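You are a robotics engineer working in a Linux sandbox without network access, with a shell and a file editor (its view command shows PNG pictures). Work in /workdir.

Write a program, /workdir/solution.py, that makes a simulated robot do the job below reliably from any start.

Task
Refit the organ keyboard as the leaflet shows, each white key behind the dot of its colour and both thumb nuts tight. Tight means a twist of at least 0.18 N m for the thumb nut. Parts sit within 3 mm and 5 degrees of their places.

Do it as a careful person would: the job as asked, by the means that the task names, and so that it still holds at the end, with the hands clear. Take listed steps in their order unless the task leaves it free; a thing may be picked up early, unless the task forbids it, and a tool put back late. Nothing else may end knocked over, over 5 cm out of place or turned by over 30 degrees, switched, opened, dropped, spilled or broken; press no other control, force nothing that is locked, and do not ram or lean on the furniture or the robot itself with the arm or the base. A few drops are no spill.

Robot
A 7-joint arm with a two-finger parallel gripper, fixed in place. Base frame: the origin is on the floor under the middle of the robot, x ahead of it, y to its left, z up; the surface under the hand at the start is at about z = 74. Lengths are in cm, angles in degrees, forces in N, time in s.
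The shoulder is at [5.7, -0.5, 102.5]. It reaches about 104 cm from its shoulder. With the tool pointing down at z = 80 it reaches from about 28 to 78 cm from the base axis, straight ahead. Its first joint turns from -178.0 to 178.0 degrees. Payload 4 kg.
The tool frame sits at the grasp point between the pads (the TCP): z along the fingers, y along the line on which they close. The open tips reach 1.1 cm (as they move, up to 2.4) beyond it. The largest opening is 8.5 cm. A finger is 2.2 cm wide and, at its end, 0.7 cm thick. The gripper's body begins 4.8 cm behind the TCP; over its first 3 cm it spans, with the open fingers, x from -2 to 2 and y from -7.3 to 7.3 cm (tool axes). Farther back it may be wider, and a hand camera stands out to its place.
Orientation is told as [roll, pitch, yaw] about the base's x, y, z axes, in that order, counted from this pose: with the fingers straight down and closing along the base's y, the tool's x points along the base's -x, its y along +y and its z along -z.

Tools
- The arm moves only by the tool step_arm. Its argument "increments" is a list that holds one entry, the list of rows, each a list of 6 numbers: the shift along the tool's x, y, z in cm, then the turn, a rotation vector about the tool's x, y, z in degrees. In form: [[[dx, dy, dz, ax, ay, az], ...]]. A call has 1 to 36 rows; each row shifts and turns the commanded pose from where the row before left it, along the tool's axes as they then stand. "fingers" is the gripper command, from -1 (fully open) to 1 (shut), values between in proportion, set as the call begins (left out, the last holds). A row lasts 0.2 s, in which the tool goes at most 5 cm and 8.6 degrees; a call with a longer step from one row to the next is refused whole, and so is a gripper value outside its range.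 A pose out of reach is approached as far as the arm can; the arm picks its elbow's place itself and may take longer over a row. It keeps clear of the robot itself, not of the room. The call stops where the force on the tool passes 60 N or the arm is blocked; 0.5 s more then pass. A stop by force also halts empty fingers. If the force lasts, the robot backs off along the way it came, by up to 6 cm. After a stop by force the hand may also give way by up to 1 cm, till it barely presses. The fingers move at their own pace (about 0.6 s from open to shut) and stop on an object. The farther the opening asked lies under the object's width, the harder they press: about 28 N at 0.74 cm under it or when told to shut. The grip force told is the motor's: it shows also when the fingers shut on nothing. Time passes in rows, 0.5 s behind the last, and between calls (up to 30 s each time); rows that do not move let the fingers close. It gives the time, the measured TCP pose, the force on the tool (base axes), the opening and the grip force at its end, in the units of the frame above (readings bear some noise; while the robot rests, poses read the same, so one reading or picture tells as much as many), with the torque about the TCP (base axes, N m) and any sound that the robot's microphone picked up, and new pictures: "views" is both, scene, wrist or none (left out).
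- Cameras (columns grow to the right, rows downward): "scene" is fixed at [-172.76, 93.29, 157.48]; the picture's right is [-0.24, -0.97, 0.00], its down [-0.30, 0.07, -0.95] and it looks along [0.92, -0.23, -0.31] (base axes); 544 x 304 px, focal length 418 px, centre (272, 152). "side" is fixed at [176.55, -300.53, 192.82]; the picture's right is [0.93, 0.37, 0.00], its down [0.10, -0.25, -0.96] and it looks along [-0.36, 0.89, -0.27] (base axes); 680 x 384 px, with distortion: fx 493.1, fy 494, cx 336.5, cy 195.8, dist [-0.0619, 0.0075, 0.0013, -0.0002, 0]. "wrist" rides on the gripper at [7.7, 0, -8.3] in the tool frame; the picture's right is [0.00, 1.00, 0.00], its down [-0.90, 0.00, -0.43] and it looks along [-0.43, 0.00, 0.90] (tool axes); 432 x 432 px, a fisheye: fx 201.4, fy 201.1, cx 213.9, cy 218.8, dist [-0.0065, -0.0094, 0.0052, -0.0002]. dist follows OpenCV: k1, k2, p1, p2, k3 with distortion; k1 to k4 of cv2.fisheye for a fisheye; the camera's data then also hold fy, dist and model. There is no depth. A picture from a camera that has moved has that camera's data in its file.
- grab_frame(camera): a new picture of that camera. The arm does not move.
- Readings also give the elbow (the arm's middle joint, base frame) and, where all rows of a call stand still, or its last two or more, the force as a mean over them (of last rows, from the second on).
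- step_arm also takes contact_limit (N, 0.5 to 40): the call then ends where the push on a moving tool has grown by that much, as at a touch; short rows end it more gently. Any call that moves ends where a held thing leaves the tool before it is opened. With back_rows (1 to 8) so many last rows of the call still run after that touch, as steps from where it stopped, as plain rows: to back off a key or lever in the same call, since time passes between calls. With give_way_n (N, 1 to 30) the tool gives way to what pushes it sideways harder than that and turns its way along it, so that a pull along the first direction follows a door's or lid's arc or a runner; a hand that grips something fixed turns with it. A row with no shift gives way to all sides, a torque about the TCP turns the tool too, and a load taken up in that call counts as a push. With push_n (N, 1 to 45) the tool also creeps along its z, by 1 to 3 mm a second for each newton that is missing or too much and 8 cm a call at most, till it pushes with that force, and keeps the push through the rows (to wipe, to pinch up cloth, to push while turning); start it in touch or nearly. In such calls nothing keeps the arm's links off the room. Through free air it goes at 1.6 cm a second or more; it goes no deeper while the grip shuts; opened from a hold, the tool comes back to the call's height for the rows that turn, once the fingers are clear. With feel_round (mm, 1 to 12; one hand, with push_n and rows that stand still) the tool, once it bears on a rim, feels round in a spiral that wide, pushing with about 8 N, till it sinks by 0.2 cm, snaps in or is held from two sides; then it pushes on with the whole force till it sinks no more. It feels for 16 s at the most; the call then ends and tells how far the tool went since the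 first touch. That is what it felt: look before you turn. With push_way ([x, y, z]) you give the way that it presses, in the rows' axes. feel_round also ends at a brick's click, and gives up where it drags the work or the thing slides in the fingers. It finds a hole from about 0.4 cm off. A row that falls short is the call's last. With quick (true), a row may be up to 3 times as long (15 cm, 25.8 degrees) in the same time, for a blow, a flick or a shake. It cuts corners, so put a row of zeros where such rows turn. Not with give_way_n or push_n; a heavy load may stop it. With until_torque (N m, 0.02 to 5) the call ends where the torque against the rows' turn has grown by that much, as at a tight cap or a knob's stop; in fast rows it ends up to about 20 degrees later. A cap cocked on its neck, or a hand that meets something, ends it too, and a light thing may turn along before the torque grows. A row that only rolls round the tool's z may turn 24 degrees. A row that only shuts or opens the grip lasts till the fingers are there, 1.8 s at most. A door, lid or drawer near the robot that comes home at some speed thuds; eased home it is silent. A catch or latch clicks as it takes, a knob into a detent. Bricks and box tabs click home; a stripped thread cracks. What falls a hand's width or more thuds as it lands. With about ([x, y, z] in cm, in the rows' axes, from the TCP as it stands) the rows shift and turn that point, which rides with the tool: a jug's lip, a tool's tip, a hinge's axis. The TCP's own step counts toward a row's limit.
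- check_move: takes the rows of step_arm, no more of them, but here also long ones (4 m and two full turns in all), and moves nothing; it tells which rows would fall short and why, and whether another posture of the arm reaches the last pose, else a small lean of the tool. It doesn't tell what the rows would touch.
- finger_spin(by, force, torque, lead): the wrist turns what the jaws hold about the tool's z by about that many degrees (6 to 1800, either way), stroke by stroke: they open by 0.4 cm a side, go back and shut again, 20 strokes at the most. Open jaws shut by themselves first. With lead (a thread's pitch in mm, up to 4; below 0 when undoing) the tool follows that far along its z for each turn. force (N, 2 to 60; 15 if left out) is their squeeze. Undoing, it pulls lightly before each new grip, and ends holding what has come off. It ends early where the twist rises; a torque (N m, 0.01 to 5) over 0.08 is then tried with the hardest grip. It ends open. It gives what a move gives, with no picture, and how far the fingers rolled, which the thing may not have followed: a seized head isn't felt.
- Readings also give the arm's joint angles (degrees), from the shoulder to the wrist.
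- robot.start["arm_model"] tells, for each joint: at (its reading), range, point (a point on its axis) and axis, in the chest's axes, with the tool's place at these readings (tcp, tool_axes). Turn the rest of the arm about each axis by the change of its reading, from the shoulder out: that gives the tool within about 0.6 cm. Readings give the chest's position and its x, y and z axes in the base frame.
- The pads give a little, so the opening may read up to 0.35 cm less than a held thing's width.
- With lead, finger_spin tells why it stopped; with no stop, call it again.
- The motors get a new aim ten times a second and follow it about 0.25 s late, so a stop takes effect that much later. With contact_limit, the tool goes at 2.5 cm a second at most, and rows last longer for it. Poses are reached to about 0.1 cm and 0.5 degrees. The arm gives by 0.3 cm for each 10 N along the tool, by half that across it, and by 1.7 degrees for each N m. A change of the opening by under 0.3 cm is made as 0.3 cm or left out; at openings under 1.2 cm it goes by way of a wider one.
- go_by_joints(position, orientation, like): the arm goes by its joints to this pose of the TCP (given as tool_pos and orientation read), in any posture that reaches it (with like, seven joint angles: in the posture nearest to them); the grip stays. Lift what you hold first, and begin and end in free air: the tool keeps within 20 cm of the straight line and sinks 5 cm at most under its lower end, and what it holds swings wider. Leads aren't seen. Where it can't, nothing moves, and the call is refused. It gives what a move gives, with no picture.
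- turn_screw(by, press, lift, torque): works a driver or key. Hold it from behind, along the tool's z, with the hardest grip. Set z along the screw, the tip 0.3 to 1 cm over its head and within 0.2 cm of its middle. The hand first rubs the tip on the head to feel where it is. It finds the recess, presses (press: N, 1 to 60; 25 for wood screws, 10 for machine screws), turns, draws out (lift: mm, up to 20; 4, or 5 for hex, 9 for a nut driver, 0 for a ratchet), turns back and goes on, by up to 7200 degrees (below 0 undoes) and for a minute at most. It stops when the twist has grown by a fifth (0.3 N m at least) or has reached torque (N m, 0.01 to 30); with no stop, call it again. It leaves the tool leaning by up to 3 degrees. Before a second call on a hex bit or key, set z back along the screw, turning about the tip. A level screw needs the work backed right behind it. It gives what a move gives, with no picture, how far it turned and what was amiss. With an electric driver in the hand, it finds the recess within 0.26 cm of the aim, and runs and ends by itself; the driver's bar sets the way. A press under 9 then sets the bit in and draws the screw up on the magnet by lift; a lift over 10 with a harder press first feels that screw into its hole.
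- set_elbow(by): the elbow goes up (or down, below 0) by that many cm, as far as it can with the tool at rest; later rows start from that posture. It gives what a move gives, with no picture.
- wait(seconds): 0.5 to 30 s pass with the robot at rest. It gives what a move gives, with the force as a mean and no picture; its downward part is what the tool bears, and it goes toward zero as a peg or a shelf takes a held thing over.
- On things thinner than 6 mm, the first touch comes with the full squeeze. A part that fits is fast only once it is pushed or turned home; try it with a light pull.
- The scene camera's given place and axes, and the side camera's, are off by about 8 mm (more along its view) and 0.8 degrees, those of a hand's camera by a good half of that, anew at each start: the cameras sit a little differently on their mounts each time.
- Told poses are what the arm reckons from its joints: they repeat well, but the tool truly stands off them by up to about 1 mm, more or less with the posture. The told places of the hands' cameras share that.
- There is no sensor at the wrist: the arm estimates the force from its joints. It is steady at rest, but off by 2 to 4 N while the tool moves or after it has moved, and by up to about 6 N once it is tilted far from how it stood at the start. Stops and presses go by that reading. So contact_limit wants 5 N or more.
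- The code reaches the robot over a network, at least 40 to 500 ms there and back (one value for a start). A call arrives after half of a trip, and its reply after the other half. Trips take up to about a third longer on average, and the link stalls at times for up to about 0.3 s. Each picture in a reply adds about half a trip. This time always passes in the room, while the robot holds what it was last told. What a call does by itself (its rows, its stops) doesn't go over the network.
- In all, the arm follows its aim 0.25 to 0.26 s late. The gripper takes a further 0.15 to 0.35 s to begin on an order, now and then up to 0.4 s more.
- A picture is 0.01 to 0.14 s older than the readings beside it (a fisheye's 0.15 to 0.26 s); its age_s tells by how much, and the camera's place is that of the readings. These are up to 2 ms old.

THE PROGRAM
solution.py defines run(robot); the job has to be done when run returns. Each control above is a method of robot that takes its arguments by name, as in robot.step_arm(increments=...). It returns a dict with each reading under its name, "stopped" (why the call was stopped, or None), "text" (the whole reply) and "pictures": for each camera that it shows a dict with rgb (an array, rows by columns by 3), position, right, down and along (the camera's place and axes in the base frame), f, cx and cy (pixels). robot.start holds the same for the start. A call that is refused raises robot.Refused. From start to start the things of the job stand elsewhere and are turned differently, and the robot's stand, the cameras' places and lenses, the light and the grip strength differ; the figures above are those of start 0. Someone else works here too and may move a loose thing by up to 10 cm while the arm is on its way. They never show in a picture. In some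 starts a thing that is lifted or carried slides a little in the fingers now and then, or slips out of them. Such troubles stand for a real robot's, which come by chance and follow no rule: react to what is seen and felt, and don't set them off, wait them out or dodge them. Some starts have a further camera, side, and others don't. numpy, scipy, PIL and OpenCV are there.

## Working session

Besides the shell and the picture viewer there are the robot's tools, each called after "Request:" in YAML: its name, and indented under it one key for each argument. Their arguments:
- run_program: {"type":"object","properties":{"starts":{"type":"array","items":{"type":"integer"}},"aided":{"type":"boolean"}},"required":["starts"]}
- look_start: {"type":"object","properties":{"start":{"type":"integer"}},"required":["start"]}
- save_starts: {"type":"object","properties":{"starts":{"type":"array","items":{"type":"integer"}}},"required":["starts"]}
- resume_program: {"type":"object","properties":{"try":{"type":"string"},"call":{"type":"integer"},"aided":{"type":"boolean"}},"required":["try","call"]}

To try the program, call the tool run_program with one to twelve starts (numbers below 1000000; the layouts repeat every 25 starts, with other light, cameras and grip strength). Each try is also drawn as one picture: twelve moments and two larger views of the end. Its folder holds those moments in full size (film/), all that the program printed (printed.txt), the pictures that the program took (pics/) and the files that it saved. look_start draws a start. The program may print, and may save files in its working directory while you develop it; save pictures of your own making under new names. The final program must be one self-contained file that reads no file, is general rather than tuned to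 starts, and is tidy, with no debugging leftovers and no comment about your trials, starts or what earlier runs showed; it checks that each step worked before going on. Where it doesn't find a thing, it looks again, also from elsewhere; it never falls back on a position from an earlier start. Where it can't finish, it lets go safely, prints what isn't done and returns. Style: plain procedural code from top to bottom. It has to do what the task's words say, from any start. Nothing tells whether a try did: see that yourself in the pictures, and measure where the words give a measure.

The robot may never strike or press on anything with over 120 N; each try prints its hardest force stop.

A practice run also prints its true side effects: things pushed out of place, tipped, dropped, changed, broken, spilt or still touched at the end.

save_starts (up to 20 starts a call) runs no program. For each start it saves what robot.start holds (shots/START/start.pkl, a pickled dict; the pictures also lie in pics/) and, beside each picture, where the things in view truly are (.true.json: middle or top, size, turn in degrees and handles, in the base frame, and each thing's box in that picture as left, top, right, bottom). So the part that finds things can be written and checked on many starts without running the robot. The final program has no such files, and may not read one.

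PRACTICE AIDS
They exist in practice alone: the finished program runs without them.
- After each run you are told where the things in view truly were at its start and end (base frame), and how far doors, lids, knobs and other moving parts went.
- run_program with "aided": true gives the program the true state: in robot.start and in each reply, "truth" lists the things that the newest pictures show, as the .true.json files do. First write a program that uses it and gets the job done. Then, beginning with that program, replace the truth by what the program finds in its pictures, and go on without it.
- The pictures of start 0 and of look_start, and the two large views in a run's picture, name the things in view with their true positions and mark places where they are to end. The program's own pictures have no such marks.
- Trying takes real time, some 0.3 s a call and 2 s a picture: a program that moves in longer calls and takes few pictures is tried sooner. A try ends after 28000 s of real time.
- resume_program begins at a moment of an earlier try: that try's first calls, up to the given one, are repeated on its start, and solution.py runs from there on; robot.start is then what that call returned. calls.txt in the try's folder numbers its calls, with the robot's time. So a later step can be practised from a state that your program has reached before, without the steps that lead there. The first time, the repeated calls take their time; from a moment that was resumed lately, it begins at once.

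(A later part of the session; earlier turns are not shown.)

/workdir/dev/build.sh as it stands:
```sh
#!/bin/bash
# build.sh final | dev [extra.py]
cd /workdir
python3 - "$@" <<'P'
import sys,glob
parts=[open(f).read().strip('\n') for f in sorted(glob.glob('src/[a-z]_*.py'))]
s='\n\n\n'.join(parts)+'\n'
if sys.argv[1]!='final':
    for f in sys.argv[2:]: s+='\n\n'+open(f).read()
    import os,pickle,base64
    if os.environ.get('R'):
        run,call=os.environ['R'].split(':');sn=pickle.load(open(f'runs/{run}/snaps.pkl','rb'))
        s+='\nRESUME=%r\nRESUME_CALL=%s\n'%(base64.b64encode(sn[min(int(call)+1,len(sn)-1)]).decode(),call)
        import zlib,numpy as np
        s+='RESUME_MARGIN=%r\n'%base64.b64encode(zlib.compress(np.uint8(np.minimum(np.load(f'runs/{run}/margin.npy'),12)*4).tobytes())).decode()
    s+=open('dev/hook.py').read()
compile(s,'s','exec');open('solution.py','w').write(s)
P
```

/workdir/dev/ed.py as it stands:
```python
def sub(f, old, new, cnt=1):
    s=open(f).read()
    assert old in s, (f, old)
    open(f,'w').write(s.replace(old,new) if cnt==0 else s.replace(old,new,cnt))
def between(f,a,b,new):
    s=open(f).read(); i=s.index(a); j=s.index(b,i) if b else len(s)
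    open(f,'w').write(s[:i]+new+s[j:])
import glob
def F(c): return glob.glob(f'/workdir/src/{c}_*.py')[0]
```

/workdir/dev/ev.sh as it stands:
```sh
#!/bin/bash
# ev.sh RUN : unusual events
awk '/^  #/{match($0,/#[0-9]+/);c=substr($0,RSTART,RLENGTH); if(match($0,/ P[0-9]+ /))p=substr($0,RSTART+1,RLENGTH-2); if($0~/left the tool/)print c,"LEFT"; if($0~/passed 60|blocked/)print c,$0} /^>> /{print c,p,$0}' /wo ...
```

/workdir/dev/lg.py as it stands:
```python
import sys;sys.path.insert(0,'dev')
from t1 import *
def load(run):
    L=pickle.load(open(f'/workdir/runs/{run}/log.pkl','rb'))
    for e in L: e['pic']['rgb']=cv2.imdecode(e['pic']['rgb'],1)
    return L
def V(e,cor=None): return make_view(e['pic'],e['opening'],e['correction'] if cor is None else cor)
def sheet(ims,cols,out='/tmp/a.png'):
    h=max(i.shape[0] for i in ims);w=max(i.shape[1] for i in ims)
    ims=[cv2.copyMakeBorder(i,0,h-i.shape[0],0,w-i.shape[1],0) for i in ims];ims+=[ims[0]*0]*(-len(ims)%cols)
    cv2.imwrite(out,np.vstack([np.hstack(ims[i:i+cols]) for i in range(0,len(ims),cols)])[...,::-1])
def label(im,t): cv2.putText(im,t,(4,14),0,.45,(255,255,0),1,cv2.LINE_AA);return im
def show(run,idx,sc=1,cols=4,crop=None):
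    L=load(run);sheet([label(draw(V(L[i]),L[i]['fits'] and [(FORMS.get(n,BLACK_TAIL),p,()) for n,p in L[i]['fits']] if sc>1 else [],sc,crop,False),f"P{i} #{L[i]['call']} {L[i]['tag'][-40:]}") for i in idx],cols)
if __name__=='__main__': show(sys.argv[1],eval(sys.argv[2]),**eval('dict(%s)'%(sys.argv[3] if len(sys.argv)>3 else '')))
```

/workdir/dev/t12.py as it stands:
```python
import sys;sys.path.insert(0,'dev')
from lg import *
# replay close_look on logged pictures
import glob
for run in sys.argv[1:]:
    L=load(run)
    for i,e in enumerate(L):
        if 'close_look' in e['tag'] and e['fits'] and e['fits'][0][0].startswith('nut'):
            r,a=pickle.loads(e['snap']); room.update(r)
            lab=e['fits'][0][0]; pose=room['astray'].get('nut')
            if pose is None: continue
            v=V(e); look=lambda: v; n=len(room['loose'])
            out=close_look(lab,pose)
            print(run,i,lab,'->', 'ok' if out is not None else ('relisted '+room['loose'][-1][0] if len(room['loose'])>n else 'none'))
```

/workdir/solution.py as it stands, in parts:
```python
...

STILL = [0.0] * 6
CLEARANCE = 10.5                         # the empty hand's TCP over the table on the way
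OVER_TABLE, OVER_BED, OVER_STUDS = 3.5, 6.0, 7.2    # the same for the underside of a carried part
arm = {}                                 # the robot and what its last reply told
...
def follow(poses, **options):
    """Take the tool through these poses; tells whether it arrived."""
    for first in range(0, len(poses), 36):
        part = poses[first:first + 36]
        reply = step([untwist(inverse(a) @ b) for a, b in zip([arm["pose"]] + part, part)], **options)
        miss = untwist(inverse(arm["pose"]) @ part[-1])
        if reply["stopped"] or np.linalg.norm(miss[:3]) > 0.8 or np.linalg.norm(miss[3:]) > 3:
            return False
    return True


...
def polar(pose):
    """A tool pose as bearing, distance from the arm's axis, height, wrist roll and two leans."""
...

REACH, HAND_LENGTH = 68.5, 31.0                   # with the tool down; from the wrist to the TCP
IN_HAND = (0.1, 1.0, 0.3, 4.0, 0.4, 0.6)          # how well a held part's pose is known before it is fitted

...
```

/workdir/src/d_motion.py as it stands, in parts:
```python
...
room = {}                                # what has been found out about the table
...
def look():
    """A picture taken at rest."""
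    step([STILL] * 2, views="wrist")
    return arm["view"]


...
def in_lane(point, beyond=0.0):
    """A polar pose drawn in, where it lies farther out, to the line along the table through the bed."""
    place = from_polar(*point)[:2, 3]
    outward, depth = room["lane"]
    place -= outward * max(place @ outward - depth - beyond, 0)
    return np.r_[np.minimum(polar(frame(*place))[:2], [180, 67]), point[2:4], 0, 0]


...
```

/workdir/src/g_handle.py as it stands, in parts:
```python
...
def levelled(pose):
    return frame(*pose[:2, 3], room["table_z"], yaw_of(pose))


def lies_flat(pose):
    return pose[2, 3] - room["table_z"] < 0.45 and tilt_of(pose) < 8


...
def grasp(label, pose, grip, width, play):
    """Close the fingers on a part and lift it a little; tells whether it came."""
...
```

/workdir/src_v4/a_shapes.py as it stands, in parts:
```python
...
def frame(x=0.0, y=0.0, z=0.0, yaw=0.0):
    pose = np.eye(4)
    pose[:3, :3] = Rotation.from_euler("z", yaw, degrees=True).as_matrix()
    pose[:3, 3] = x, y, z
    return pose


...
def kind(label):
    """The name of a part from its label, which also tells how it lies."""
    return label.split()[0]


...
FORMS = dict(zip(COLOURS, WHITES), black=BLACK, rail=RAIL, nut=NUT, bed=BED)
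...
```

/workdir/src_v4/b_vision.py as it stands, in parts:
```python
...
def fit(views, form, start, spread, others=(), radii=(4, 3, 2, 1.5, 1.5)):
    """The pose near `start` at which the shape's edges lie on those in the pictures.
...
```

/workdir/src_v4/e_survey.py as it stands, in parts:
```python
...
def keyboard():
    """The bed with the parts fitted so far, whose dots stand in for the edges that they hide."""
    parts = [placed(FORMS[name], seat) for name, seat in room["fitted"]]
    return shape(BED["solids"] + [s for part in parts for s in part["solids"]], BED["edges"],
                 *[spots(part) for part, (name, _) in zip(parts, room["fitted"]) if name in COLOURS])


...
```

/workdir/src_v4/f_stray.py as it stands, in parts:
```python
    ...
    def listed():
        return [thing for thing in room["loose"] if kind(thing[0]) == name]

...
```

```bash
cd /workdir && sed -i 's/v=V(e); look=lambda: v;/v=V(e); close_look.__globals__["look"]=lambda: v;/' dev/t12.py && python3 dev/t12.py 030_start100 030_start121 029_start21 026_start12 025_start15 | grep -v " nut -> ok"
```

```text
030_start100 152 nut facing left -> ok
030_start100 156 nut facing left -> relisted nut
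030_start100 160 nut facing left -> relisted nut
030_start100 164 nut facing left -> relisted nut
030_start100 261 nut facing left -> relisted nut
030_start100 262 nut facing left -> relisted nut
030_start121 147 nut overturned -> ok
030_start121 151 nut facing left -> ok
029_start21 145 nut -> relisted nut overturned
029_start21 146 nut overturned -> ok
029_start21 150 nut facing left -> ok
026_start12 4 nut -> none
026_start12 15 nut -> none
026_start12 19 nut facing left -> ok
026_start12 28 nut overturned -> ok
026_start12 32 nut facing left -> ok
026_start12 38 nut facing left -> ok
025_start15 146 nut -> none
025_start15 158 nut -> none
025_start15 193 nut -> none
025_start15 204 nut -> none
025_start15 208 nut -> none
025_start15 220 nut -> none
025_start15 232 nut -> none
025_start15 244 nut -> none
025_start15 256 nut -> none
025_start15 268 nut -> none
025_start15 280 nut -> none
025_start15 315 nut -> none
025_start15 350 nut -> none
```

```bash
cd /workdir && python3 - <<'P'
import sys;sys.path.insert(0,'dev')
from ed import *
between(F('g'),'def close_look','def grasp(','''def refit(view, label, start, others):
    """The best fit of a part that lies at about this pose."""
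    spread = (1.0, 1.0, 0.02, 0.06, 0.06, 0.01 if label in ("nut", "nut overturned") else 6.0)
    best = start, 0.0
    for nudge in ((0, 0), (0.5, 0), (-0.5, 0), (0, 0.6), (0, -0.6)):
        if best[1] < 0.75:
            again = fit([view], FORMS[label], start @ frame(*nudge), spread, others, (6, 4, 3, 2, 1.5))
            best = max(best, again, key=lambda f: f[1])
    return best


def close_look(label, pose):
    """The pose of a part right under the hand, or None if it does not lie there as listed.

    A part that proves to lie another way round is listed anew.
    """
    view, others = look(), [] if lies_flat(pose) else [(keyboard(), room["bed"])]
    seen, share = refit(view, label, pose, others)
    rival = {"black": "black", "nut": "nut overturned", "nut overturned": "nut", "nut facing left": "nut"}.get(label)
    if rival:
        turned, better = refit(view, rival, levelled(seen) if label == "nut facing left" else seen @ frame(yaw=180), others)
        dbg_(label, share, better)
        if better > max(share + 0.03, 0.6):
            del room["astray"][kind(label)]
            room["loose"].append((rival, turned, 2.0))
            return None
    return seen if share > (0.6 if label == kind(label) and not others else 0.45) else None


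''')
P
cat > dev/t12.py <<'P'
import sys;sys.path.insert(0,'dev')
from lg import *
G=close_look.__globals__; S=[]
G['dbg_']=lambda *a: S.append(a)
for run in sys.argv[1:]:
    L=load(run); row=[]
    for i,e in enumerate(L):
        if 'close_look' in e['tag'] and e['fits'] and (e['fits'][0][0].startswith('nut') or e['fits'][0][0]=='black'):
            r,a=pickle.loads(e['snap']); room.update(r)
            lab=e['fits'][0][0]; pose=room['astray'].get(kind(lab))
            if pose is None: continue
            v=V(e); G['look']=lambda: v; n=len(room['loose'])
            out=close_look(lab,pose)
            row.append('%d:%s %.2f/%.2f%s'%(i,''.join(w[0] for w in lab.split()),S[-1][1],S[-1][2],'' if out is not None else ' RELIST' if len(room['loose'])>n else ' NONE'))
    print(run,' | '.join(row))
P
python3 dev/t12.py $(ls runs | grep 030_) 029_start21 026_start12
```

```text
030_start100 75:b 0.79/0.59 | 78:b 0.81/0.64 | 85:b 0.93/0.47 | 91:b 0.83/0.60 | 94:b 0.78/0.66 | 108:b 0.77/0.60 | 111:b 0.79/0.58 | 125:b 0.76/0.53 | 128:b 0.79/0.62 | 144:n 0.88/0.44 | 148:n 0.76/0.43 | 152:nfl 0.66/0.71 RELIST | 156:nfl 0.60/0.75 RELIST | 160:nfl 0.59/0.77 RELIST | 164:nfl 0.45/0.71 RELIST | 168:n 0.92/0.42 | 171:n 0.86/0.44 | 172:n 0.86/0.44 | 261:nfl 0.56/0.85 RELIST | 262:nfl 0.57/0.82 RELIST
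030_start101 69:b 0.81/0.58 | 75:b 0.71/0.58 | 83:b 0.77/0.57 | 86:b 0.75/0.69 | 93:b 0.83/0.58 | 107:b 0.76/0.58 | 124:n 0.86/0.43 | 131:n 0.85/0.44
030_start103 70:b 0.83/0.67 | 76:b 0.73/0.60 | 83:b 0.75/0.63 | 90:b 0.75/0.50 | 93:b 0.74/0.60 | 99:b 0.72/0.53 | 102:b 0.67/0.55 | 117:n 0.89/0.41 | 123:n 0.86/0.40
030_start104 72:b 0.74/0.63 | 78:b 0.85/0.61 | 93:b 0.79/0.58 | 99:b 0.83/0.65 | 113:b 0.73/0.64 | 128:n 0.90/0.42 | 134:n 0.88/0.43
030_start105 94:b 0.85/0.72 | 100:b 0.77/0.59 | 106:b 0.80/0.68 | 112:b 0.78/0.61 | 118:b 0.80/0.62 | 133:n 0.85/0.45 | 144:n 0.88/0.42 | 148:no 0.76/0.59 | 152:n 0.84/0.48
030_start108 77:b 0.86/0.72 | 84:b 0.81/0.68 | 104:b 0.80/0.60 | 110:b 0.79/0.60 | 118:b 0.80/0.68 | 124:b 0.82/0.67 | 139:n 0.88/0.48 | 145:n 0.88/0.45
030_start121 72:b 0.84/0.65 | 77:b 0.79/0.60 | 83:b 0.83/0.64 | 89:b 0.75/0.52 | 98:b 0.79/0.70 | 106:b 0.79/0.58 | 110:b 0.84/0.67 | 113:b 0.84/0.71 | 119:b 0.84/0.62 | 134:n 0.90/0.43 | 142:n 0.89/0.42 | 147:no 0.51/0.40 | 151:nfl 0.96/0.38 | 155:n 0.90/0.42
030_start124 62:b 0.79/0.62 | 70:b 0.76/0.58 | 76:b 0.74/0.59 | 79:b 0.67/0.53 | 85:b 0.78/0.62 | 88:b 0.77/0.60 | 94:b 0.78/0.58 | 110:n 0.90/0.44 | 113:n 0.85/0.47 | 119:n 0.94/0.42 | 122:n 0.87/0.49
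029_start21 84:b 0.74/0.56 | 91:b 0.75/0.61 | 97:b 0.79/0.63 | 104:b 0.78/0.67 | 110:b 0.79/0.66 | 113:b 0.77/0.67 | 130:n 0.84/0.45 | 134:n 0.87/0.45 | 140:n 0.86/0.42 | 145:n 0.49/0.65 RELIST | 146:no 0.60/0.42 | 150:nfl 0.86/0.47 | 154:n 0.62/0.48 | 157:n 0.86/0.50
026_start12 4:n 0.15/0.17 NONE | 15:n 0.32/0.32 NONE | 19:nfl 0.97/0.36 | 23:n 0.85/0.44 | 28:no 0.52/0.40 | 32:nfl 0.83/0.38 | 38:nfl 0.79/0.30 | 42:n 0.73/0.47
```

```bash
cd /workdir && sed -i '/dbg_(label, share, better)/d' src/g_handle.py && R=030_start100:583 dev/build.sh dev && grep -c dbg_ solution.py; sed -n 584,585p runs/030_start100/calls.txt | cut -c1-150
```

```text
0
584 1138.0 s step_arm
585 1139.4 s step_arm
```

Request:
resume_program:
  try: "030_start100"
  call: 583

```text
start 100: the program ran to its end; ended at 1782 s after 146 calls; force stops 0; side effects: none; picture: runs/031_start100/film.png
truly, at the start (base frame, cm): key bed middle [46.0, 45.9, 77.0], turned -46.0 degrees; red dot key middle [60.1, 19.8, 75.2], turned -45.0 degrees; orange dot key middle [28.0, 52.6, 75.2], turned -44.0 degrees; yellow dot key middle [50.1, 27.1, 75.2], turned -47.0 degrees; green dot key middle [15.2, 64.6, 75.2], turned -43.0 degrees; teal dot key middle [24.3, 55.6, 75.2], turned -50.0 degrees; blue dot key middle [64.9, 16.5, 75.2], turned -54.0 degrees; purple dot key middle [18.3, 60.1, 75.2], turned -44.0 degrees; pink dot key middle [57.9, 25.6, 75.2], turned -55.0 degrees; black key middle [27.7, 69.4, 75.2], turned 49.0 degrees; black key middle [37.8, 74.7, 75.2], turned 76.0 degrees; black key middle [76.6, 14.7, 75.2], turned -67.0 degrees; black key middle [9.9, 71.2, 75.2], turned -32.0 degrees; black key middle [68.1, 34.2, 75.2], turned -139.0 degrees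; key rail middle [33.1, 35.5, 74.5], turned -50.0 degrees; thumb nut middle [71.4, 43.2, 74.7], turned -16.0 degrees
truly, at the end (base frame, cm): key bed middle [46.1, 45.9, 77.0], turned -47.0 degrees; red dot key middle [41.0, 52.5, 77.7], turned -47.0 degrees; orange dot key middle [42.6, 50.8, 77.7], turned -47.0 degrees; yellow dot key middle [44.2, 49.1, 77.7], turned -47.0 degrees; green dot key middle [45.8, 47.4, 77.7], turned -47.0 degrees; teal dot key middle [47.4, 45.7, 77.7], turned -47.0 degrees; blue dot key middle [49.1, 43.9, 77.7], turned -47.0 degrees; purple dot key middle [50.7, 42.3, 77.7], turned -47.0 degrees; pink dot key middle [52.3, 40.5, 77.7], turned -47.0 degrees; black key middle [43.3, 53.4, 77.7], turned -46.0 degrees; black key middle [45.2, 51.3, 77.7], turned -46.0 degrees; black key middle [48.1, 48.4, 77.7], turned -46.0 degrees; black key middle [51.8, 44.4, 77.7], turned -47.0 degrees; black key middle [49.9, 46.4, 77.7], turned -46.0 degrees; key rail middle [50.6, 50.1, 78.3], turned -47.0 degrees; thumb nut middle [58.2, 42.1, 79.5], turned -36.0 degrees
The keyboard is refitted and both thumb nuts are tight.
cpu 6.934652543
```

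```bash
cd /workdir && dev/ev.sh 031_start100; grep -E "grasp/(set_fingers|move)|tighten|held nut" runs/031_start100/trace.txt | sed 's/do_stage\/install\///' | cut -c1-160 | head -60
```

```text
#600 P7 STRAY nut ('nut', ([77.37, 33.47, 74.1 ]), (0.5), 'tilt 3 share 0.62')
#619 P10 PUT
   -> nut
#682 P21 PUT
   -> nut
  #601 t=1171 pick_up/grasp/set_fingers p=[62.27 26.2  89.02] pol=[  25.   62. -100.    0.    0.] w=4.16 F=[ 0.9 -1.6 -0.5] j3,7=22,-90  
  #606 t=1186 pick_up/grasp/move p=[76.64 33.15 79.69] pol=[ 25.  78. 171.   0. -19.] w=4.16 F=[-0.5 -2.6 -0.4] j3,7=-29,156  
  #608 t=1189 pick_up/grasp/move p=[76.23 32.76 78.82] pol=[ 25.  77. 170.  -0. -19.] w=4.16 F=[-0.6 -2.8 -0.7] j3,7=-29,155  
  #609 t=1191 pick_up/grasp/move p=[76.78 33.13 76.87] pol=[ 25.  78. 170.   0. -20.] w=4.16 F=[-0.9 -2.6  0.2] j3,7=-28,155  
  #610 t=1193 pick_up/grasp/set_fingers p=[76.79 33.12 76.9 ] pol=[ 25.  78. 171.   0. -20.] w=2.60 F=[-0.6 -2.4  0.4] j3,7=-28,155  
  #611 t=1195 pick_up/grasp/move p=[76.71 33.17 79.89] pol=[ 25.  78. 170.   0. -20.] w=2.60 F=[-0.3 -1.7 -2.7] j3,7=-29,156  
>> held nut [ -0.05  -0.27  -0.11 -19.7   -0.     0.  ] True share 0.78
>> held nut [ -0.04  -0.26  -0.11 -19.7   -0.     0.  ] True share 0.76
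  #620 t=1212 pick_up/grasp/set_fingers p=[49.29 20.66 80.66] pol=[ 26.  48. 165.  -5. -19.] w=4.07 F=[ 0.3 -2.2 -0.8] j3,7=-5,117  
  #627 t=1231 pick_up/grasp/move p=[51.4  21.19 79.61] pol=[  25.   50. -140.   -0.    0.] w=4.07 F=[ 0.2 -1.3 -0.2] j3,7=24,-120  
  #629 t=1233 pick_up/grasp/move p=[51.39 21.08 78.89] pol=[  25.   50. -139.   -0.    0.] w=4.07 F=[ 0.  -1.7  0.1] j3,7=23,-120  
  #630 t=1236 pick_up/grasp/move p=[51.37 21.11 76.83] pol=[  25.   50. -139.    0.   -0.] w=4.07 F=[ 0.9 -1.2  0.7] j3,7=22,-119  
  #631 t=1238 pick_up/grasp/set_fingers p=[51.36 21.12 76.85] pol=[  25.   50. -139.   -0.   -1.] w=2.60 F=[ 0.5 -1.2 -0.2] j3,7=22,-119  
  #632 t=1240 pick_up/grasp/move p=[51.36 21.15 79.92] pol=[  25.   50. -139.   -0.   -1.] w=2.60 F=[ 0.7 -1.1 -1.4] j3,7=24,-120  
>> held nut [-0.03 -0.02  0.03 -0.37  0.   -0.  ] True share 0.92
>> held nut [-0.02 -0.02  0.03 -0.37  0.   -0.  ] True share 0.79
>> held nut [-0.03 -0.02  0.03 -0.37 -0.    0.  ] True share 0.76
>> held nut [-0.03 -0.02  0.03 -0.37  0.   -0.  ] True share 0.77
>> held nut [-0.03 -0.02  0.03 -0.37 -0.    0.  ] True share 0.76
>> held nut [-0.03 -0.01  0.03 -0.37  0.   -0.  ] True share 0.74
  #650 t=1341 make_fast/tighten p=[42.91 58.27 81.99] pol=[  58.   69. -160.   -1.   -0.] w=3.85 F=[ 0.9 -1.3 -1.1] j3,7=16,-155  
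  #651 t=1342 make_fast/tighten/move p=[42.96 58.27 81.73] pol=[  58.   69. -160.   -1.   -0.] w=3.85 F=[ 0.9 -1.2 -0.7] j3,7=16,-155  
  #652 t=1414 make_fast/tighten p=[42.92 58.24 81.49] pol=[  58.   69. -160.    0.    0.] w=3.81 F=[-0.2 -0.6 -1.1] j3,7=18,-153  
  #653 t=1416 make_fast/tighten/move p=[42.94 58.31 81.78] pol=[  58.   69. -160.    0.    0.] w=3.81 F=[ 0.3 -1.  -1.4] j3,7=18,-154  
  #654 t=1452 make_fast/tighten p=[42.8  58.22 81.68] pol=[ 58.  69. -24.  -0.  -0.] w=3.61 F=[ 0.2 -1.4 -0.1] j3,7=-4,-25 the twist at the wrist rose to the to
  #663 t=1472 pick_up/grasp/set_fingers p=[42.76 58.45 85.25] pol=[ 58.  69. 150.  -0.   0.] w=4.07 F=[ 1.3 -1.1  0.1] j3,7=-40,139  
  #669 t=1485 pick_up/grasp/move p=[70.73 42.96 79.72] pol=[ 34.  78. 167.  -0. -19.] w=4.07 F=[ 0.7 -2.   0.4] j3,7=-14,160  
  #671 t=1487 pick_up/grasp/move p=[70.37 42.42 78.74] pol=[ 33.  77. 168.   0. -19.] w=4.07 F=[ 0.  -2.  -1.2] j3,7=-14,160  
  #672 t=1489 pick_up/grasp/move p=[70.82 42.89 76.99] pol=[ 33.  78. 168.   0. -19.] w=4.07 F=[-0.1 -2.3  0.1] j3,7=-14,160  
  #673 t=1492 pick_up/grasp/set_fingers p=[70.86 42.87 76.94] pol=[ 33.  78. 168.   0. -19.] w=2.60 F=[-0.3 -2.1 -0.3] j3,7=-14,160  
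  #674 t=1494 pick_up/grasp/move p=[70.86 42.84 80.01] pol=[ 33.  78. 168.   0. -19.] w=2.60 F=[ 0.8 -1.9 -1.2] j3,7=-15,160  
>> held nut [ -0.05  -0.2   -0.16 -18.58  -0.     0.  ] True share 0.73
>> held nut [ -0.05  -0.19  -0.16 -18.58  -0.     0.  ] True share 0.78
  #683 t=1510 pick_up/grasp/set_fingers p=[49.37 20.63 80.75] pol=[ 25.  48. 165.  -5. -18.] w=4.07 F=[ 0.4 -2.7 -1.4] j3,7=3,142  
  #690 t=1529 pick_up/grasp/move p=[51.39 21.13 79.7 ] pol=[  25.   50. -139.    0.    0.] w=4.07 F=[ 1.4 -0.5  0.6] j3,7=23,-120  
  #692 t=1532 pick_up/grasp/move p=[51.31 21.02 78.85] pol=[  25.   50. -139.   -0.    0.] w=4.07 F=[1.7 0.1 0.1] j3,7=23,-120  
  #693 t=1534 pick_up/grasp/move p=[51.35 21.15 76.88] pol=[  25.   50. -139.   -0.    0.] w=4.07 F=[ 0.8 -0.5  0.1] j3,7=22,-120  
  #694 t=1536 pick_up/grasp/set_fingers p=[51.35 21.15 76.94] pol=[  25.   50. -139.   -0.   -0.] w=2.60 F=[ 0.9 -0.3  0.7] j3,7=21,-120  
  #695 t=1538 pick_up/grasp/move p=[51.29 21.15 79.88] pol=[  25.   50. -139.   -0.   -0.] w=2.60 F=[ 1.2 -1.8 -1.6] j3,7=23,-121  
>> held nut [-0.03 -0.11 -0.06 -0.19  0.   -0.  ] True share 0.93
>> held nut [-0.03 -0.11 -0.06 -0.19  0.   -0.  ] True share 0.79
>> held nut [-0.03 -0.11 -0.06 -0.19  0.   -0.  ] True share 0.79
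>> held nut [-0.03 -0.1  -0.06 -0.19 -0.    0.  ] True share 0.78
  #707 t=1616 make_fast/tighten p=[58.15 42.08 82.07] pol=[  39.   67. -170.   -0.   -1.] w=3.87 F=[ 0.4 -0.6 -0.5] j3,7=28,-159  
  #708 t=1617 make_fast/tighten/move p=[58.24 42.14 81.84] pol=[  39.   67. -170.   -0.   -1.] w=3.87 F=[ 0.3 -1.  -0.3] j3,7=27,-159  
  #709 t=1689 make_fast/tighten p=[58.18 42.09 81.63] pol=[  39.   67. -171.   -1.   -1.] w=3.87 F=[-0.5 -1.3 -0.7] j3,7=28,-160  
  #710 t=1691 make_fast/tighten/move p=[58.3  42.14 81.73] pol=[  39.   67. -171.   -1.   -1.] w=3.87 F=[-0.1 -0.5 -0.2] j3,7=28,-160  
  #711 t=1744 make_fast/tighten p=[58.18 42.26 81.66] pol=[  39.   67. -107.   -1.    0.] w=3.92 F=[-0.1 -1.1 -0.7] j3,7=16,-102 the twist at the wrist rose to 
```

```bash
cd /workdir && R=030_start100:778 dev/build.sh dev
```

```text
(no output)
```

Request:
resume_program:
  try: "030_start100"
  call: 778

```text
start 100: the program ran to its end; ended at 2163 s after 107 calls; force stops 0; side effects: none; picture: runs/032_start100/film.png
truly, at the start (base frame, cm): key bed middle [46.0, 45.9, 77.0], turned -46.0 degrees; red dot key middle [60.1, 19.8, 75.2], turned -45.0 degrees; orange dot key middle [28.0, 52.6, 75.2], turned -44.0 degrees; yellow dot key middle [50.1, 27.1, 75.2], turned -47.0 degrees; green dot key middle [15.2, 64.6, 75.2], turned -43.0 degrees; teal dot key middle [24.3, 55.6, 75.2], turned -50.0 degrees; blue dot key middle [64.9, 16.5, 75.2], turned -54.0 degrees; purple dot key middle [18.3, 60.1, 75.2], turned -44.0 degrees; pink dot key middle [57.9, 25.6, 75.2], turned -55.0 degrees; black key middle [27.7, 69.4, 75.2], turned 49.0 degrees; black key middle [37.8, 74.7, 75.2], turned 76.0 degrees; black key middle [76.6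, 14.7, 75.2], turned -67.0 degrees; black key middle [9.9, 71.2, 75.2], turned -32.0 degrees; black key middle [68.1, 34.2, 75.2], turned -139.0 degrees; key rail middle [33.1, 35.5, 74.5], turned -50.0 degrees; thumb nut middle [71.4, 43.2, 74.7], turned -16.0 degrees
truly, at the end (base frame, cm): key bed middle [46.0, 46.0, 77.0], turned -47.0 degrees; red dot key middle [40.9, 52.5, 77.7], turned -47.0 degrees; orange dot key middle [42.6, 50.8, 77.7], turned -47.0 degrees; yellow dot key middle [44.2, 49.1, 77.7], turned -47.0 degrees; green dot key middle [45.8, 47.4, 77.7], turned -47.0 degrees; teal dot key middle [47.4, 45.7, 77.7], turned -47.0 degrees; blue dot key middle [49.1, 44.0, 77.7], turned -47.0 degrees; purple dot key middle [50.7, 42.3, 77.7], turned -47.0 degrees; pink dot key middle [52.3, 40.5, 77.7], turned -47.0 degrees; black key middle [43.3, 53.4, 77.7], turned -46.0 degrees; black key middle [45.2, 51.4, 77.7], turned -46.0 degrees; black key middle [48.1, 48.4, 77.7], turned -46.0 degrees; black key middle [51.8, 44.4, 77.7], turned -47.0 degrees; black key middle [49.9, 46.4, 77.7], turned -46.0 degrees; key rail middle [50.5, 50.1, 78.3], turned -47.0 degrees; thumb nut middle [42.9, 58.2, 79.5], turned -70.0 degrees
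The keyboard is refitted and both thumb nuts are tight.
cpu 13.420563455
```

```bash
cd /workdir && dev/ev.sh 032_start100; grep -E "pick_up|put_down|held nut|PARTS" runs/032_start100/trace.txt | sed 's/do_stage\/install\///' | cut -c1-170 | head -40; python3 - <<'P'
import json
t=open('runs/032_start100/printed.txt').read(); print(t[-300:])
P
ls runs/032_start100
```

```text
#800 P7 STRAY nut None
#826 P15 held nut [ 0.01 0.63 -0.21 37.66 1.18 0.24] False share 0.13
#829 P16 held nut [ 0.01 0.63 -0.21 37.66 1.18 0.24] False share 0.11
#833 P16 PUT
#842 P19 STRAY nut ('nut', ([51.37, 20.96, 74.01]), (-2.2), 'tilt 5 share 0.78')
   -> nut
>> PARTS [('nut', 84.3, 39.1, -0.3, 0.4)]
  #815 t=1832 pick_up/grasp/set_fingers p=[54.41 12.97 97.97] pol=[ 15.  50. -90.  -0.   0.] w=4.07 F=[ 1.   0.5 -0.7] j3,7=19,-82  
  #816 t=1834 pick_up/grasp/travel/swing p=[54.44 12.91 88.98] pol=[ 15.  50. -90.  -0.   0.] w=4.07 F=[ 1.  -0.4  0.3] j3,7=18,-80  
  #817 t=1838 pick_up/grasp/travel/swing p=[68.59 23.7  89.09] pol=[21. 67. -2.  0.  0.] w=4.07 F=[ 0.3 -1.3 -0.5] j3,7=-4,-3  
  #818 t=1840 pick_up/grasp/travel/swing p=[83.02 38.46 89.03] pol=[ 27.  86.  -2.  -0. -38.] w=4.07 F=[-1.5 -2.5 -1.6] j3,7=-4,-5  
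  #819 t=1842 pick_up/grasp/travel/swing p=[83.15 38.42 83.81] pol=[ 26.  86.  -2.   0. -38.] w=4.07 F=[-1.1 -3.2  0.3] j3,7=-4,-4  
  #820 t=1844 pick_up/grasp/move p=[83.  38.5 79.6] pol=[ 27.  86.  -2.  -0. -38.] w=4.07 F=[-1.9 -2.4  0.1] j3,7=-3,-5  
  #821 t=1845 pick_up/grasp/close_look/look P14 p=[83.06 38.46 79.6 ] pol=[ 27.  86.  -2.  -0. -38.] w=4.07 F=[-1.8 -2.4 -0.1] j3,7=-3,-5  
  #822 t=1847 pick_up/grasp/move p=[81.95 37.7  78.24] pol=[ 26.  85.  -1.   0. -38.] w=4.07 F=[-0.7 -1.6 -1.3] j3,7=-3,-5  
  #823 t=1849 pick_up/grasp/move p=[83.14 38.16 76.81] pol=[ 26.  86.  -2.  -0. -38.] w=4.07 F=[-1.1 -2.5 -0.9] j3,7=-3,-5  
  #824 t=1851 pick_up/grasp/set_fingers p=[83.14 38.18 76.84] pol=[ 26.  86.  -2.   0. -38.] w=2.40 F=[-0.9 -2.1 -0.3] j3,7=-3,-5  
  #825 t=1853 pick_up/grasp/move p=[83.1  38.12 79.91] pol=[ 26.  86.  -2.   0. -38.] w=2.40 F=[-1.3 -2.4 -1.8] j3,7=-3,-5  
  #826 t=1854 pick_up/look P15 p=[83.09 38.12 79.83] pol=[ 26.  86.  -2.  -0. -38.] w=2.40 F=[-1.3 -2.4 -1.9] j3,7=-3,-5  
>> held nut [ 0.01  0.63 -0.21 37.66  1.18  0.24] False share 0.13
  #827 t=1856 put_down/carry_to/travel/swing p=[83.11 38.14 80.33] pol=[ 26.  86.  -2.  -0. -38.] w=2.40 F=[-1.8 -2.8 -2.2] j3,7=-3,-5  
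  #828 t=1860 put_down/carry_to/travel/swing p=[50.19 20.36 80.46] pol=[ 25.  49.   0.   1. -37.] w=2.40 F=[-0.9 -2.9 -1.4] j3,7=2,-4  
  #829 t=1861 put_down/look P16 p=[50.18 20.33 80.51] pol=[ 25.  49.   0.   1. -37.] w=2.40 F=[-1.  -2.9 -1.4] j3,7=2,-4  
>> held nut [ 0.01  0.63 -0.21 37.66  1.18  0.24] False share 0.11
  #830 t=1863 put_down/lay_down/move p=[50.19 20.45 77.77] pol=[ 25.  49.   0.   1. -38.] w=2.40 F=[-1.2 -3.  -0.5] j3,7=2,-4  
  #831 t=1865 put_down/lay_down/move p=[50.11 20.43 76.83] pol=[ 25.  49.  -0.   1. -38.] w=2.40 F=[-2.4 -4.2  3.6] j3,7=2,-4  
  #832 t=1868 put_down/lay_down/set_fingers p=[50.1  20.42 76.83] pol=[ 25.  49.   0.   1. -38.] w=3.81 F=[-1.1 -3.4 -0.4] j3,7=2,-4  
  #833 t=1869 put_down/move p=[47.88 19.24 79.74] pol=[ 25.  46.   0.   1. -38.] w=3.81 F=[-1.  -1.7 -1. ] j3,7=2,-4  
  #843 t=1898 pick_up/grasp/set_fingers p=[51.3  21.07 88.96] pol=[ 25.  50. 100.   0.  -0.] w=4.07 F=[ 1.2 -0.6  0.6] j3,7=-37,79  
  #844 t=1906 pick_up/grasp/travel/swing p=[51.24 21.15 88.94] pol=[  25.   50. -142.   -0.    0.] w=4.07 F=[ 1.4 -0.6  0.1] j3,7=26,-127  
  #845 t=1908 pick_up/grasp/travel/swing p=[51.36 20.9  83.9 ] pol=[  25.   50. -142.    0.   -0.] w=4.07 F=[ 1.8 -1.1 -0.5] j3,7=24,-125  
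  #846 t=1910 pick_up/grasp/move p=[51.37 20.93 79.69] pol=[  25.   50. -142.   -0.    0.] w=4.07 F=[ 1.3 -1.6 -1.1] j3,7=23,-124  
  #847 t=1912 pick_up/grasp/close_look/look P20 p=[51.48 20.92 79.8 ] pol=[  25.   50. -142.   -0.    0.] w=4.07 F=[ 1.3 -1.6 -1.2] j3,7=23,-124  
  #848 t=1913 pick_up/grasp/move p=[51.39 21.1  78.81] pol=[  25.   50. -142.    0.   -0.] w=4.07 F=[ 0.5 -1.9 -0.1] j3,7=22,-123  
  #849 t=1915 pick_up/grasp/move p=[51.4  21.06 76.95] pol=[  25.   50. -142.    0.   -0.] w=4.07 F=[ 0.7 -0.5  0.4] j3,7=21,-122  
  #850 t=1917 pick_up/grasp/set_fingers p=[51.39 21.06 76.95] pol=[  25.   50. -142.    0.   -0.] w=2.53 F=[ 0.6 -0.2  0.7] j3,7=21,-122  
  #851 t=1919 pick_up/grasp/move p=[51.4  21.12 79.9 ] pol=[  25.   50. -142.    0.   -0.] w=2.53 F=[ 0.2 -1.6 -1.7] j3,7=23,-124  
  #852 t=1920 pick_up/look P21 p=[51.4  21.11 79.86] pol=[  25.   50. -142.    0.   -0.] w=2.53 F=[ 0.1 -1.6 -1.7] j3,7=23,-124  
>> held nut [-0.03  0.   -0.06 -0.23  0.   -0.  ] True share 0.93
>> held nut [-0.03  0.   -0.06 -0.23 -0.    0.  ] True share 0.85
>> held nut [-0.03 -0.   -0.06 -0.23 -0.    0.  ] True share 0.80
>> held nut [-0.03 -0.03 -0.06 -0.23 -0.    0.  ] True share 0.80
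The keyboard is refitted and both thumb nuts are tight.
cpu 13.420563455

calls.txt
film
film.png
log.pkl
margin.npy
pics
printed.txt
snaps.pkl
solution.py
trace.txt
```

View /workdir/runs/032_start100/film.png

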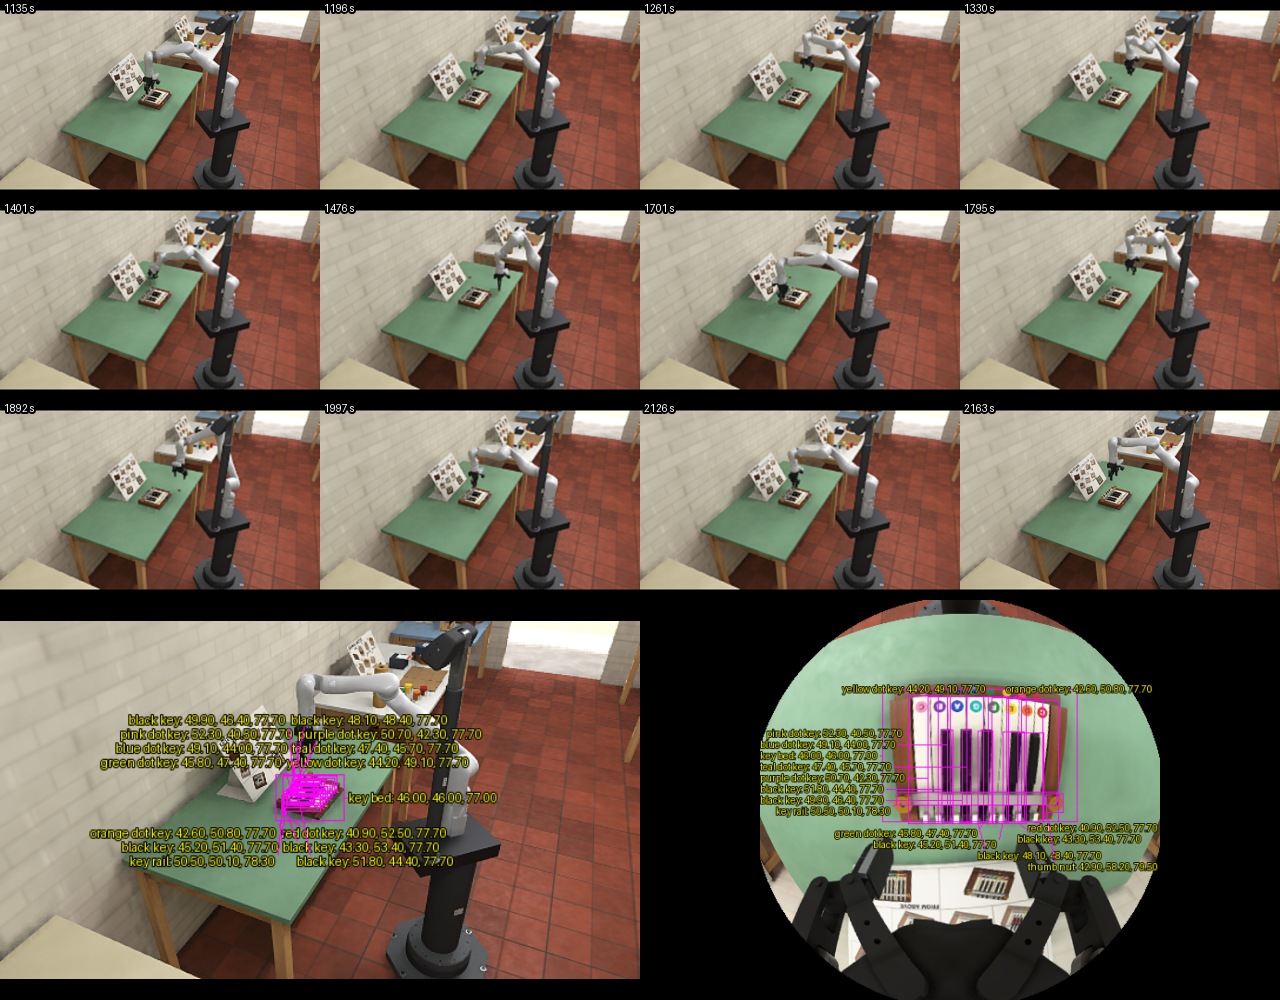

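```bash
cd /workdir; awk '/#34[0-9] /,/#41[6-9] /' runs/030_start108/trace.txt | grep -E ">> (held|ends|LOWER|PICK|PUT)|stopped" | sed 's/do_stage\/install\///' | cut -c1-150 | tail -60; dev/ev.sh 030_start105 | tail -12
```

```text
>> ends black [-0.01  0.    0.08 -0.01  0.    0.08]
>> held black [ 0.06 -0.12  0.23 -0.8   0.05 -0.03] True share 0.87
>> PICK black True
>> held black [ 0.05 -0.12  0.23 -1.21  0.05 -0.03] True share 0.88
>> ends black [0.   0.43 0.05 0.05 0.43 0.1 ]
>> held black [ 0.05 -0.12  0.23 -1.2   0.05 -0.03] True share 0.88
>> ends black [ 0.07 -0.09  0.01  0.02 -0.09  0.07]
>> held black [ 0.05 -0.12  0.23 -1.03  0.05 -0.03] True share 0.81
>> ends black [ 0.04  0.03 -0.04  0.05  0.03 -0.01]
  #370 t=722 lower_in/move p=[34.03 47.98 80.06] pol=[ 60.  56. 167.  -1.  -1.] w=1.10 F=[-0.7 -1.7  4. ] j3,7=40,-166 stopped in row 14: the force on
>> held black [ 0.05 -0.12  0.23 -1.1   0.05 -0.03] True share 0.89
>> ends black [ 0.06 -0.01  0.61  0.07 -0.01  0.62]
>> held black [ 0.05 -0.12  0.23 -0.99  0.05 -0.03] True share 0.85
>> ends black [-0.07 -0.02  0.04 -0.05 -0.02  0.07]
  #376 t=732 lower_in/move p=[34.06 47.96 80.02] pol=[ 60.  56. 168.  -0.  -1.] w=1.10 F=[ 0.8 -0.2  2.1] j3,7=40,-165 stopped in row 15: the force on
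>> held black [ 0.05 -0.12  0.23 -0.94  0.05 -0.03] True share 0.92
>> ends black [ 0.04 -0.06  0.62  0.02 -0.06  0.61]
>> held black [ 0.05 -0.12  0.23 -1.05  0.05 -0.04] True share 0.89
>> ends black [-0.02  0.06 -0.04 -0.06  0.06 -0.05]
>> held black [ 0.05 -0.12  0.23 -0.97  0.05 -0.04] True share 0.79
>> ends black [ 0.1  -0.    0.02  0.06 -0.   -0.02]
>> held black [ 0.05 -0.12  0.23 -1.31  0.05 -0.04] True share 0.89
>> ends black [-0.02 -0.05  0.02  0.04 -0.05 -0.03]
  #386 t=748 lower_in/move p=[34.03 48.09 80.41] pol=[ 60.  56. 167.  -1.  -1.] w=1.10 F=[-3.6  0.3  3.3] j3,7=40,-166 stopped in row 10: the force on
>> held black [ 0.06 -0.12  0.23 -1.2   0.05 -0.04] True share 0.37
>> ends black [0.   0.12 0.97 0.01 0.12 1.01]
>> held black [ 0.06 -0.12  0.23 -1.14  0.05 -0.04] True share 0.81
>> ends black [-0.01  0.06  0.02 -0.01  0.06  0.08]
  #392 t=758 lower_in/move p=[33.98 47.93 80.04] pol=[ 60.  56. 168.  -1.  -1.] w=1.10 F=[0.2 0.2 2. ] j3,7=40,-166 stopped in row 16: the force on th
>> held black [ 0.06 -0.12  0.23 -0.73  0.05 -0.04] True share 0.90
>> ends black [ 0.04 -0.1   0.55  0.06 -0.1   0.71]
>> held black [ 0.05 -0.12  0.23 -0.88  0.05 -0.04] True share 0.86
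>> ends black [-0.06  0.06  0.01 -0.05  0.06 -0.03]
>> held black [ 0.06 -0.12  0.23 -0.77  0.05 -0.04] True share 0.93
>> ends black [-0.03 -0.03  0.02 -0.02 -0.03  0.01]
  #400 t=771 lower_in/move p=[34.12 47.97 80.06] pol=[ 60.  56. 168.  -0.  -0.] w=1.10 F=[-0.3  0.3  1.5] j3,7=39,-166 stopped in row 14: the force on
>> held black [ 0.06 -0.12  0.23 -0.69  0.05 -0.04] True share 0.90
>> ends black [ 0.11 -0.03  0.62  0.11 -0.03  0.61]
>> held black [ 0.06 -0.12  0.23 -0.96  0.05 -0.05] True share 0.44
>> ends black [0.   0.   0.12 0.01 0.   0.06]
  #406 t=781 lower_in/move p=[33.99 48.   80.33] pol=[ 60.  56. 168.  -0.  -1.] w=1.10 F=[-0.9  0.   3.4] j3,7=39,-166 stopped in row 12: the force on
>> held black [ 0.06 -0.12  0.23  0.41  0.05 -0.05] True share 0.82
>> ends black [-0.06  0.06  0.76 -0.04  0.05  1.15]
>> LOWER black False
>> held black [ 0.05 -0.11  0.23 -0.11  0.05 -0.05] True share 0.81
>> PUT
#296 P73 STRAY purple ('purple overturned', ([22.06, 48.39, 73.4 ]), (-105.1), 'tilt 5 share 0.75')
#314 P74 TURNED purple overturned
#322 P77 STRAY purple ('purple facing left', ([17.1 , 51.17, 73.75]), (-99.3), 'tilt 5 share 0.82')
#340 P78 TURNED purple facing left
#349 P81 STRAY purple ('purple', ([17.46, 51.84, 73.95]), (-102.9), 'tilt 0 share 0.87')
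   -> purple
#642 LEFT
#642 P144 PICK nut False
#654 P147 STRAY nut ('nut overturned', ([73.84, 23.9 , 73.84]), (1.2), 'tilt 2 share 0.73')
#676 P148 TURNED nut overturned
#690 P151 STRAY nut ('nut', ([61.33, 13.88, 74.02]), (-0.0), 'tilt 5 share 0.68')
   -> nut
```

```bash
cd /workdir && python3 - <<'P'
import sys;sys.path.insert(0,'dev')
from ed import *
sub(F('d'),'''    for first in range(0, len(poses), 36):
        part = poses[first:first + 36]
''','''    for first in range(0, len(poses), 35):
        part = poses[max(first - 1, 0):first + 35]
''')
sub(F('d'),'''    return np.r_[np.minimum(polar(frame(*place))[:2], [180, 67]), point[2:4], 0, 0]''','''    bearing, distance = polar(frame(*place))[:2]
    return np.r_[bearing, min(distance, REACH - 1.5), point[2:4], 0, 0]''')
sub(F('g'),'''REACH, HAND_LENGTH = 68.5, 31.0                   # with the tool down; from the wrist to the TCP
''','')
sub(F('d'),'''STILL = [0.0] * 6
''','''STILL = [0.0] * 6
REACH, HAND_LENGTH = 68.5, 31.0          # from the arm's axis with the tool down; from the wrist to the TCP
''')
P
dev/build.sh final; awk 'length>130' solution.py | wc -l; awk 'length>130{print FILENAME":"FNR": "length}' src/*.py; wc solution.py
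```

```text
14
src/c_detect.py:156: 135
src/e_survey.py:112: 131
src/e_survey.py:138: 133
src/f_stray.py:27: 137
src/f_stray.py:28: 132
src/f_stray.py:37: 150
src/f_stray.py:46: 131
src/f_stray.py:56: 142
src/f_stray.py:77: 152
src/f_stray.py:78: 132
src/g_handle.py:66: 132
src/g_handle.py:222: 141
src/g_handle.py:228: 142
src/g_handle.py:299: 140
 1574  9977 74588 solution.py
```

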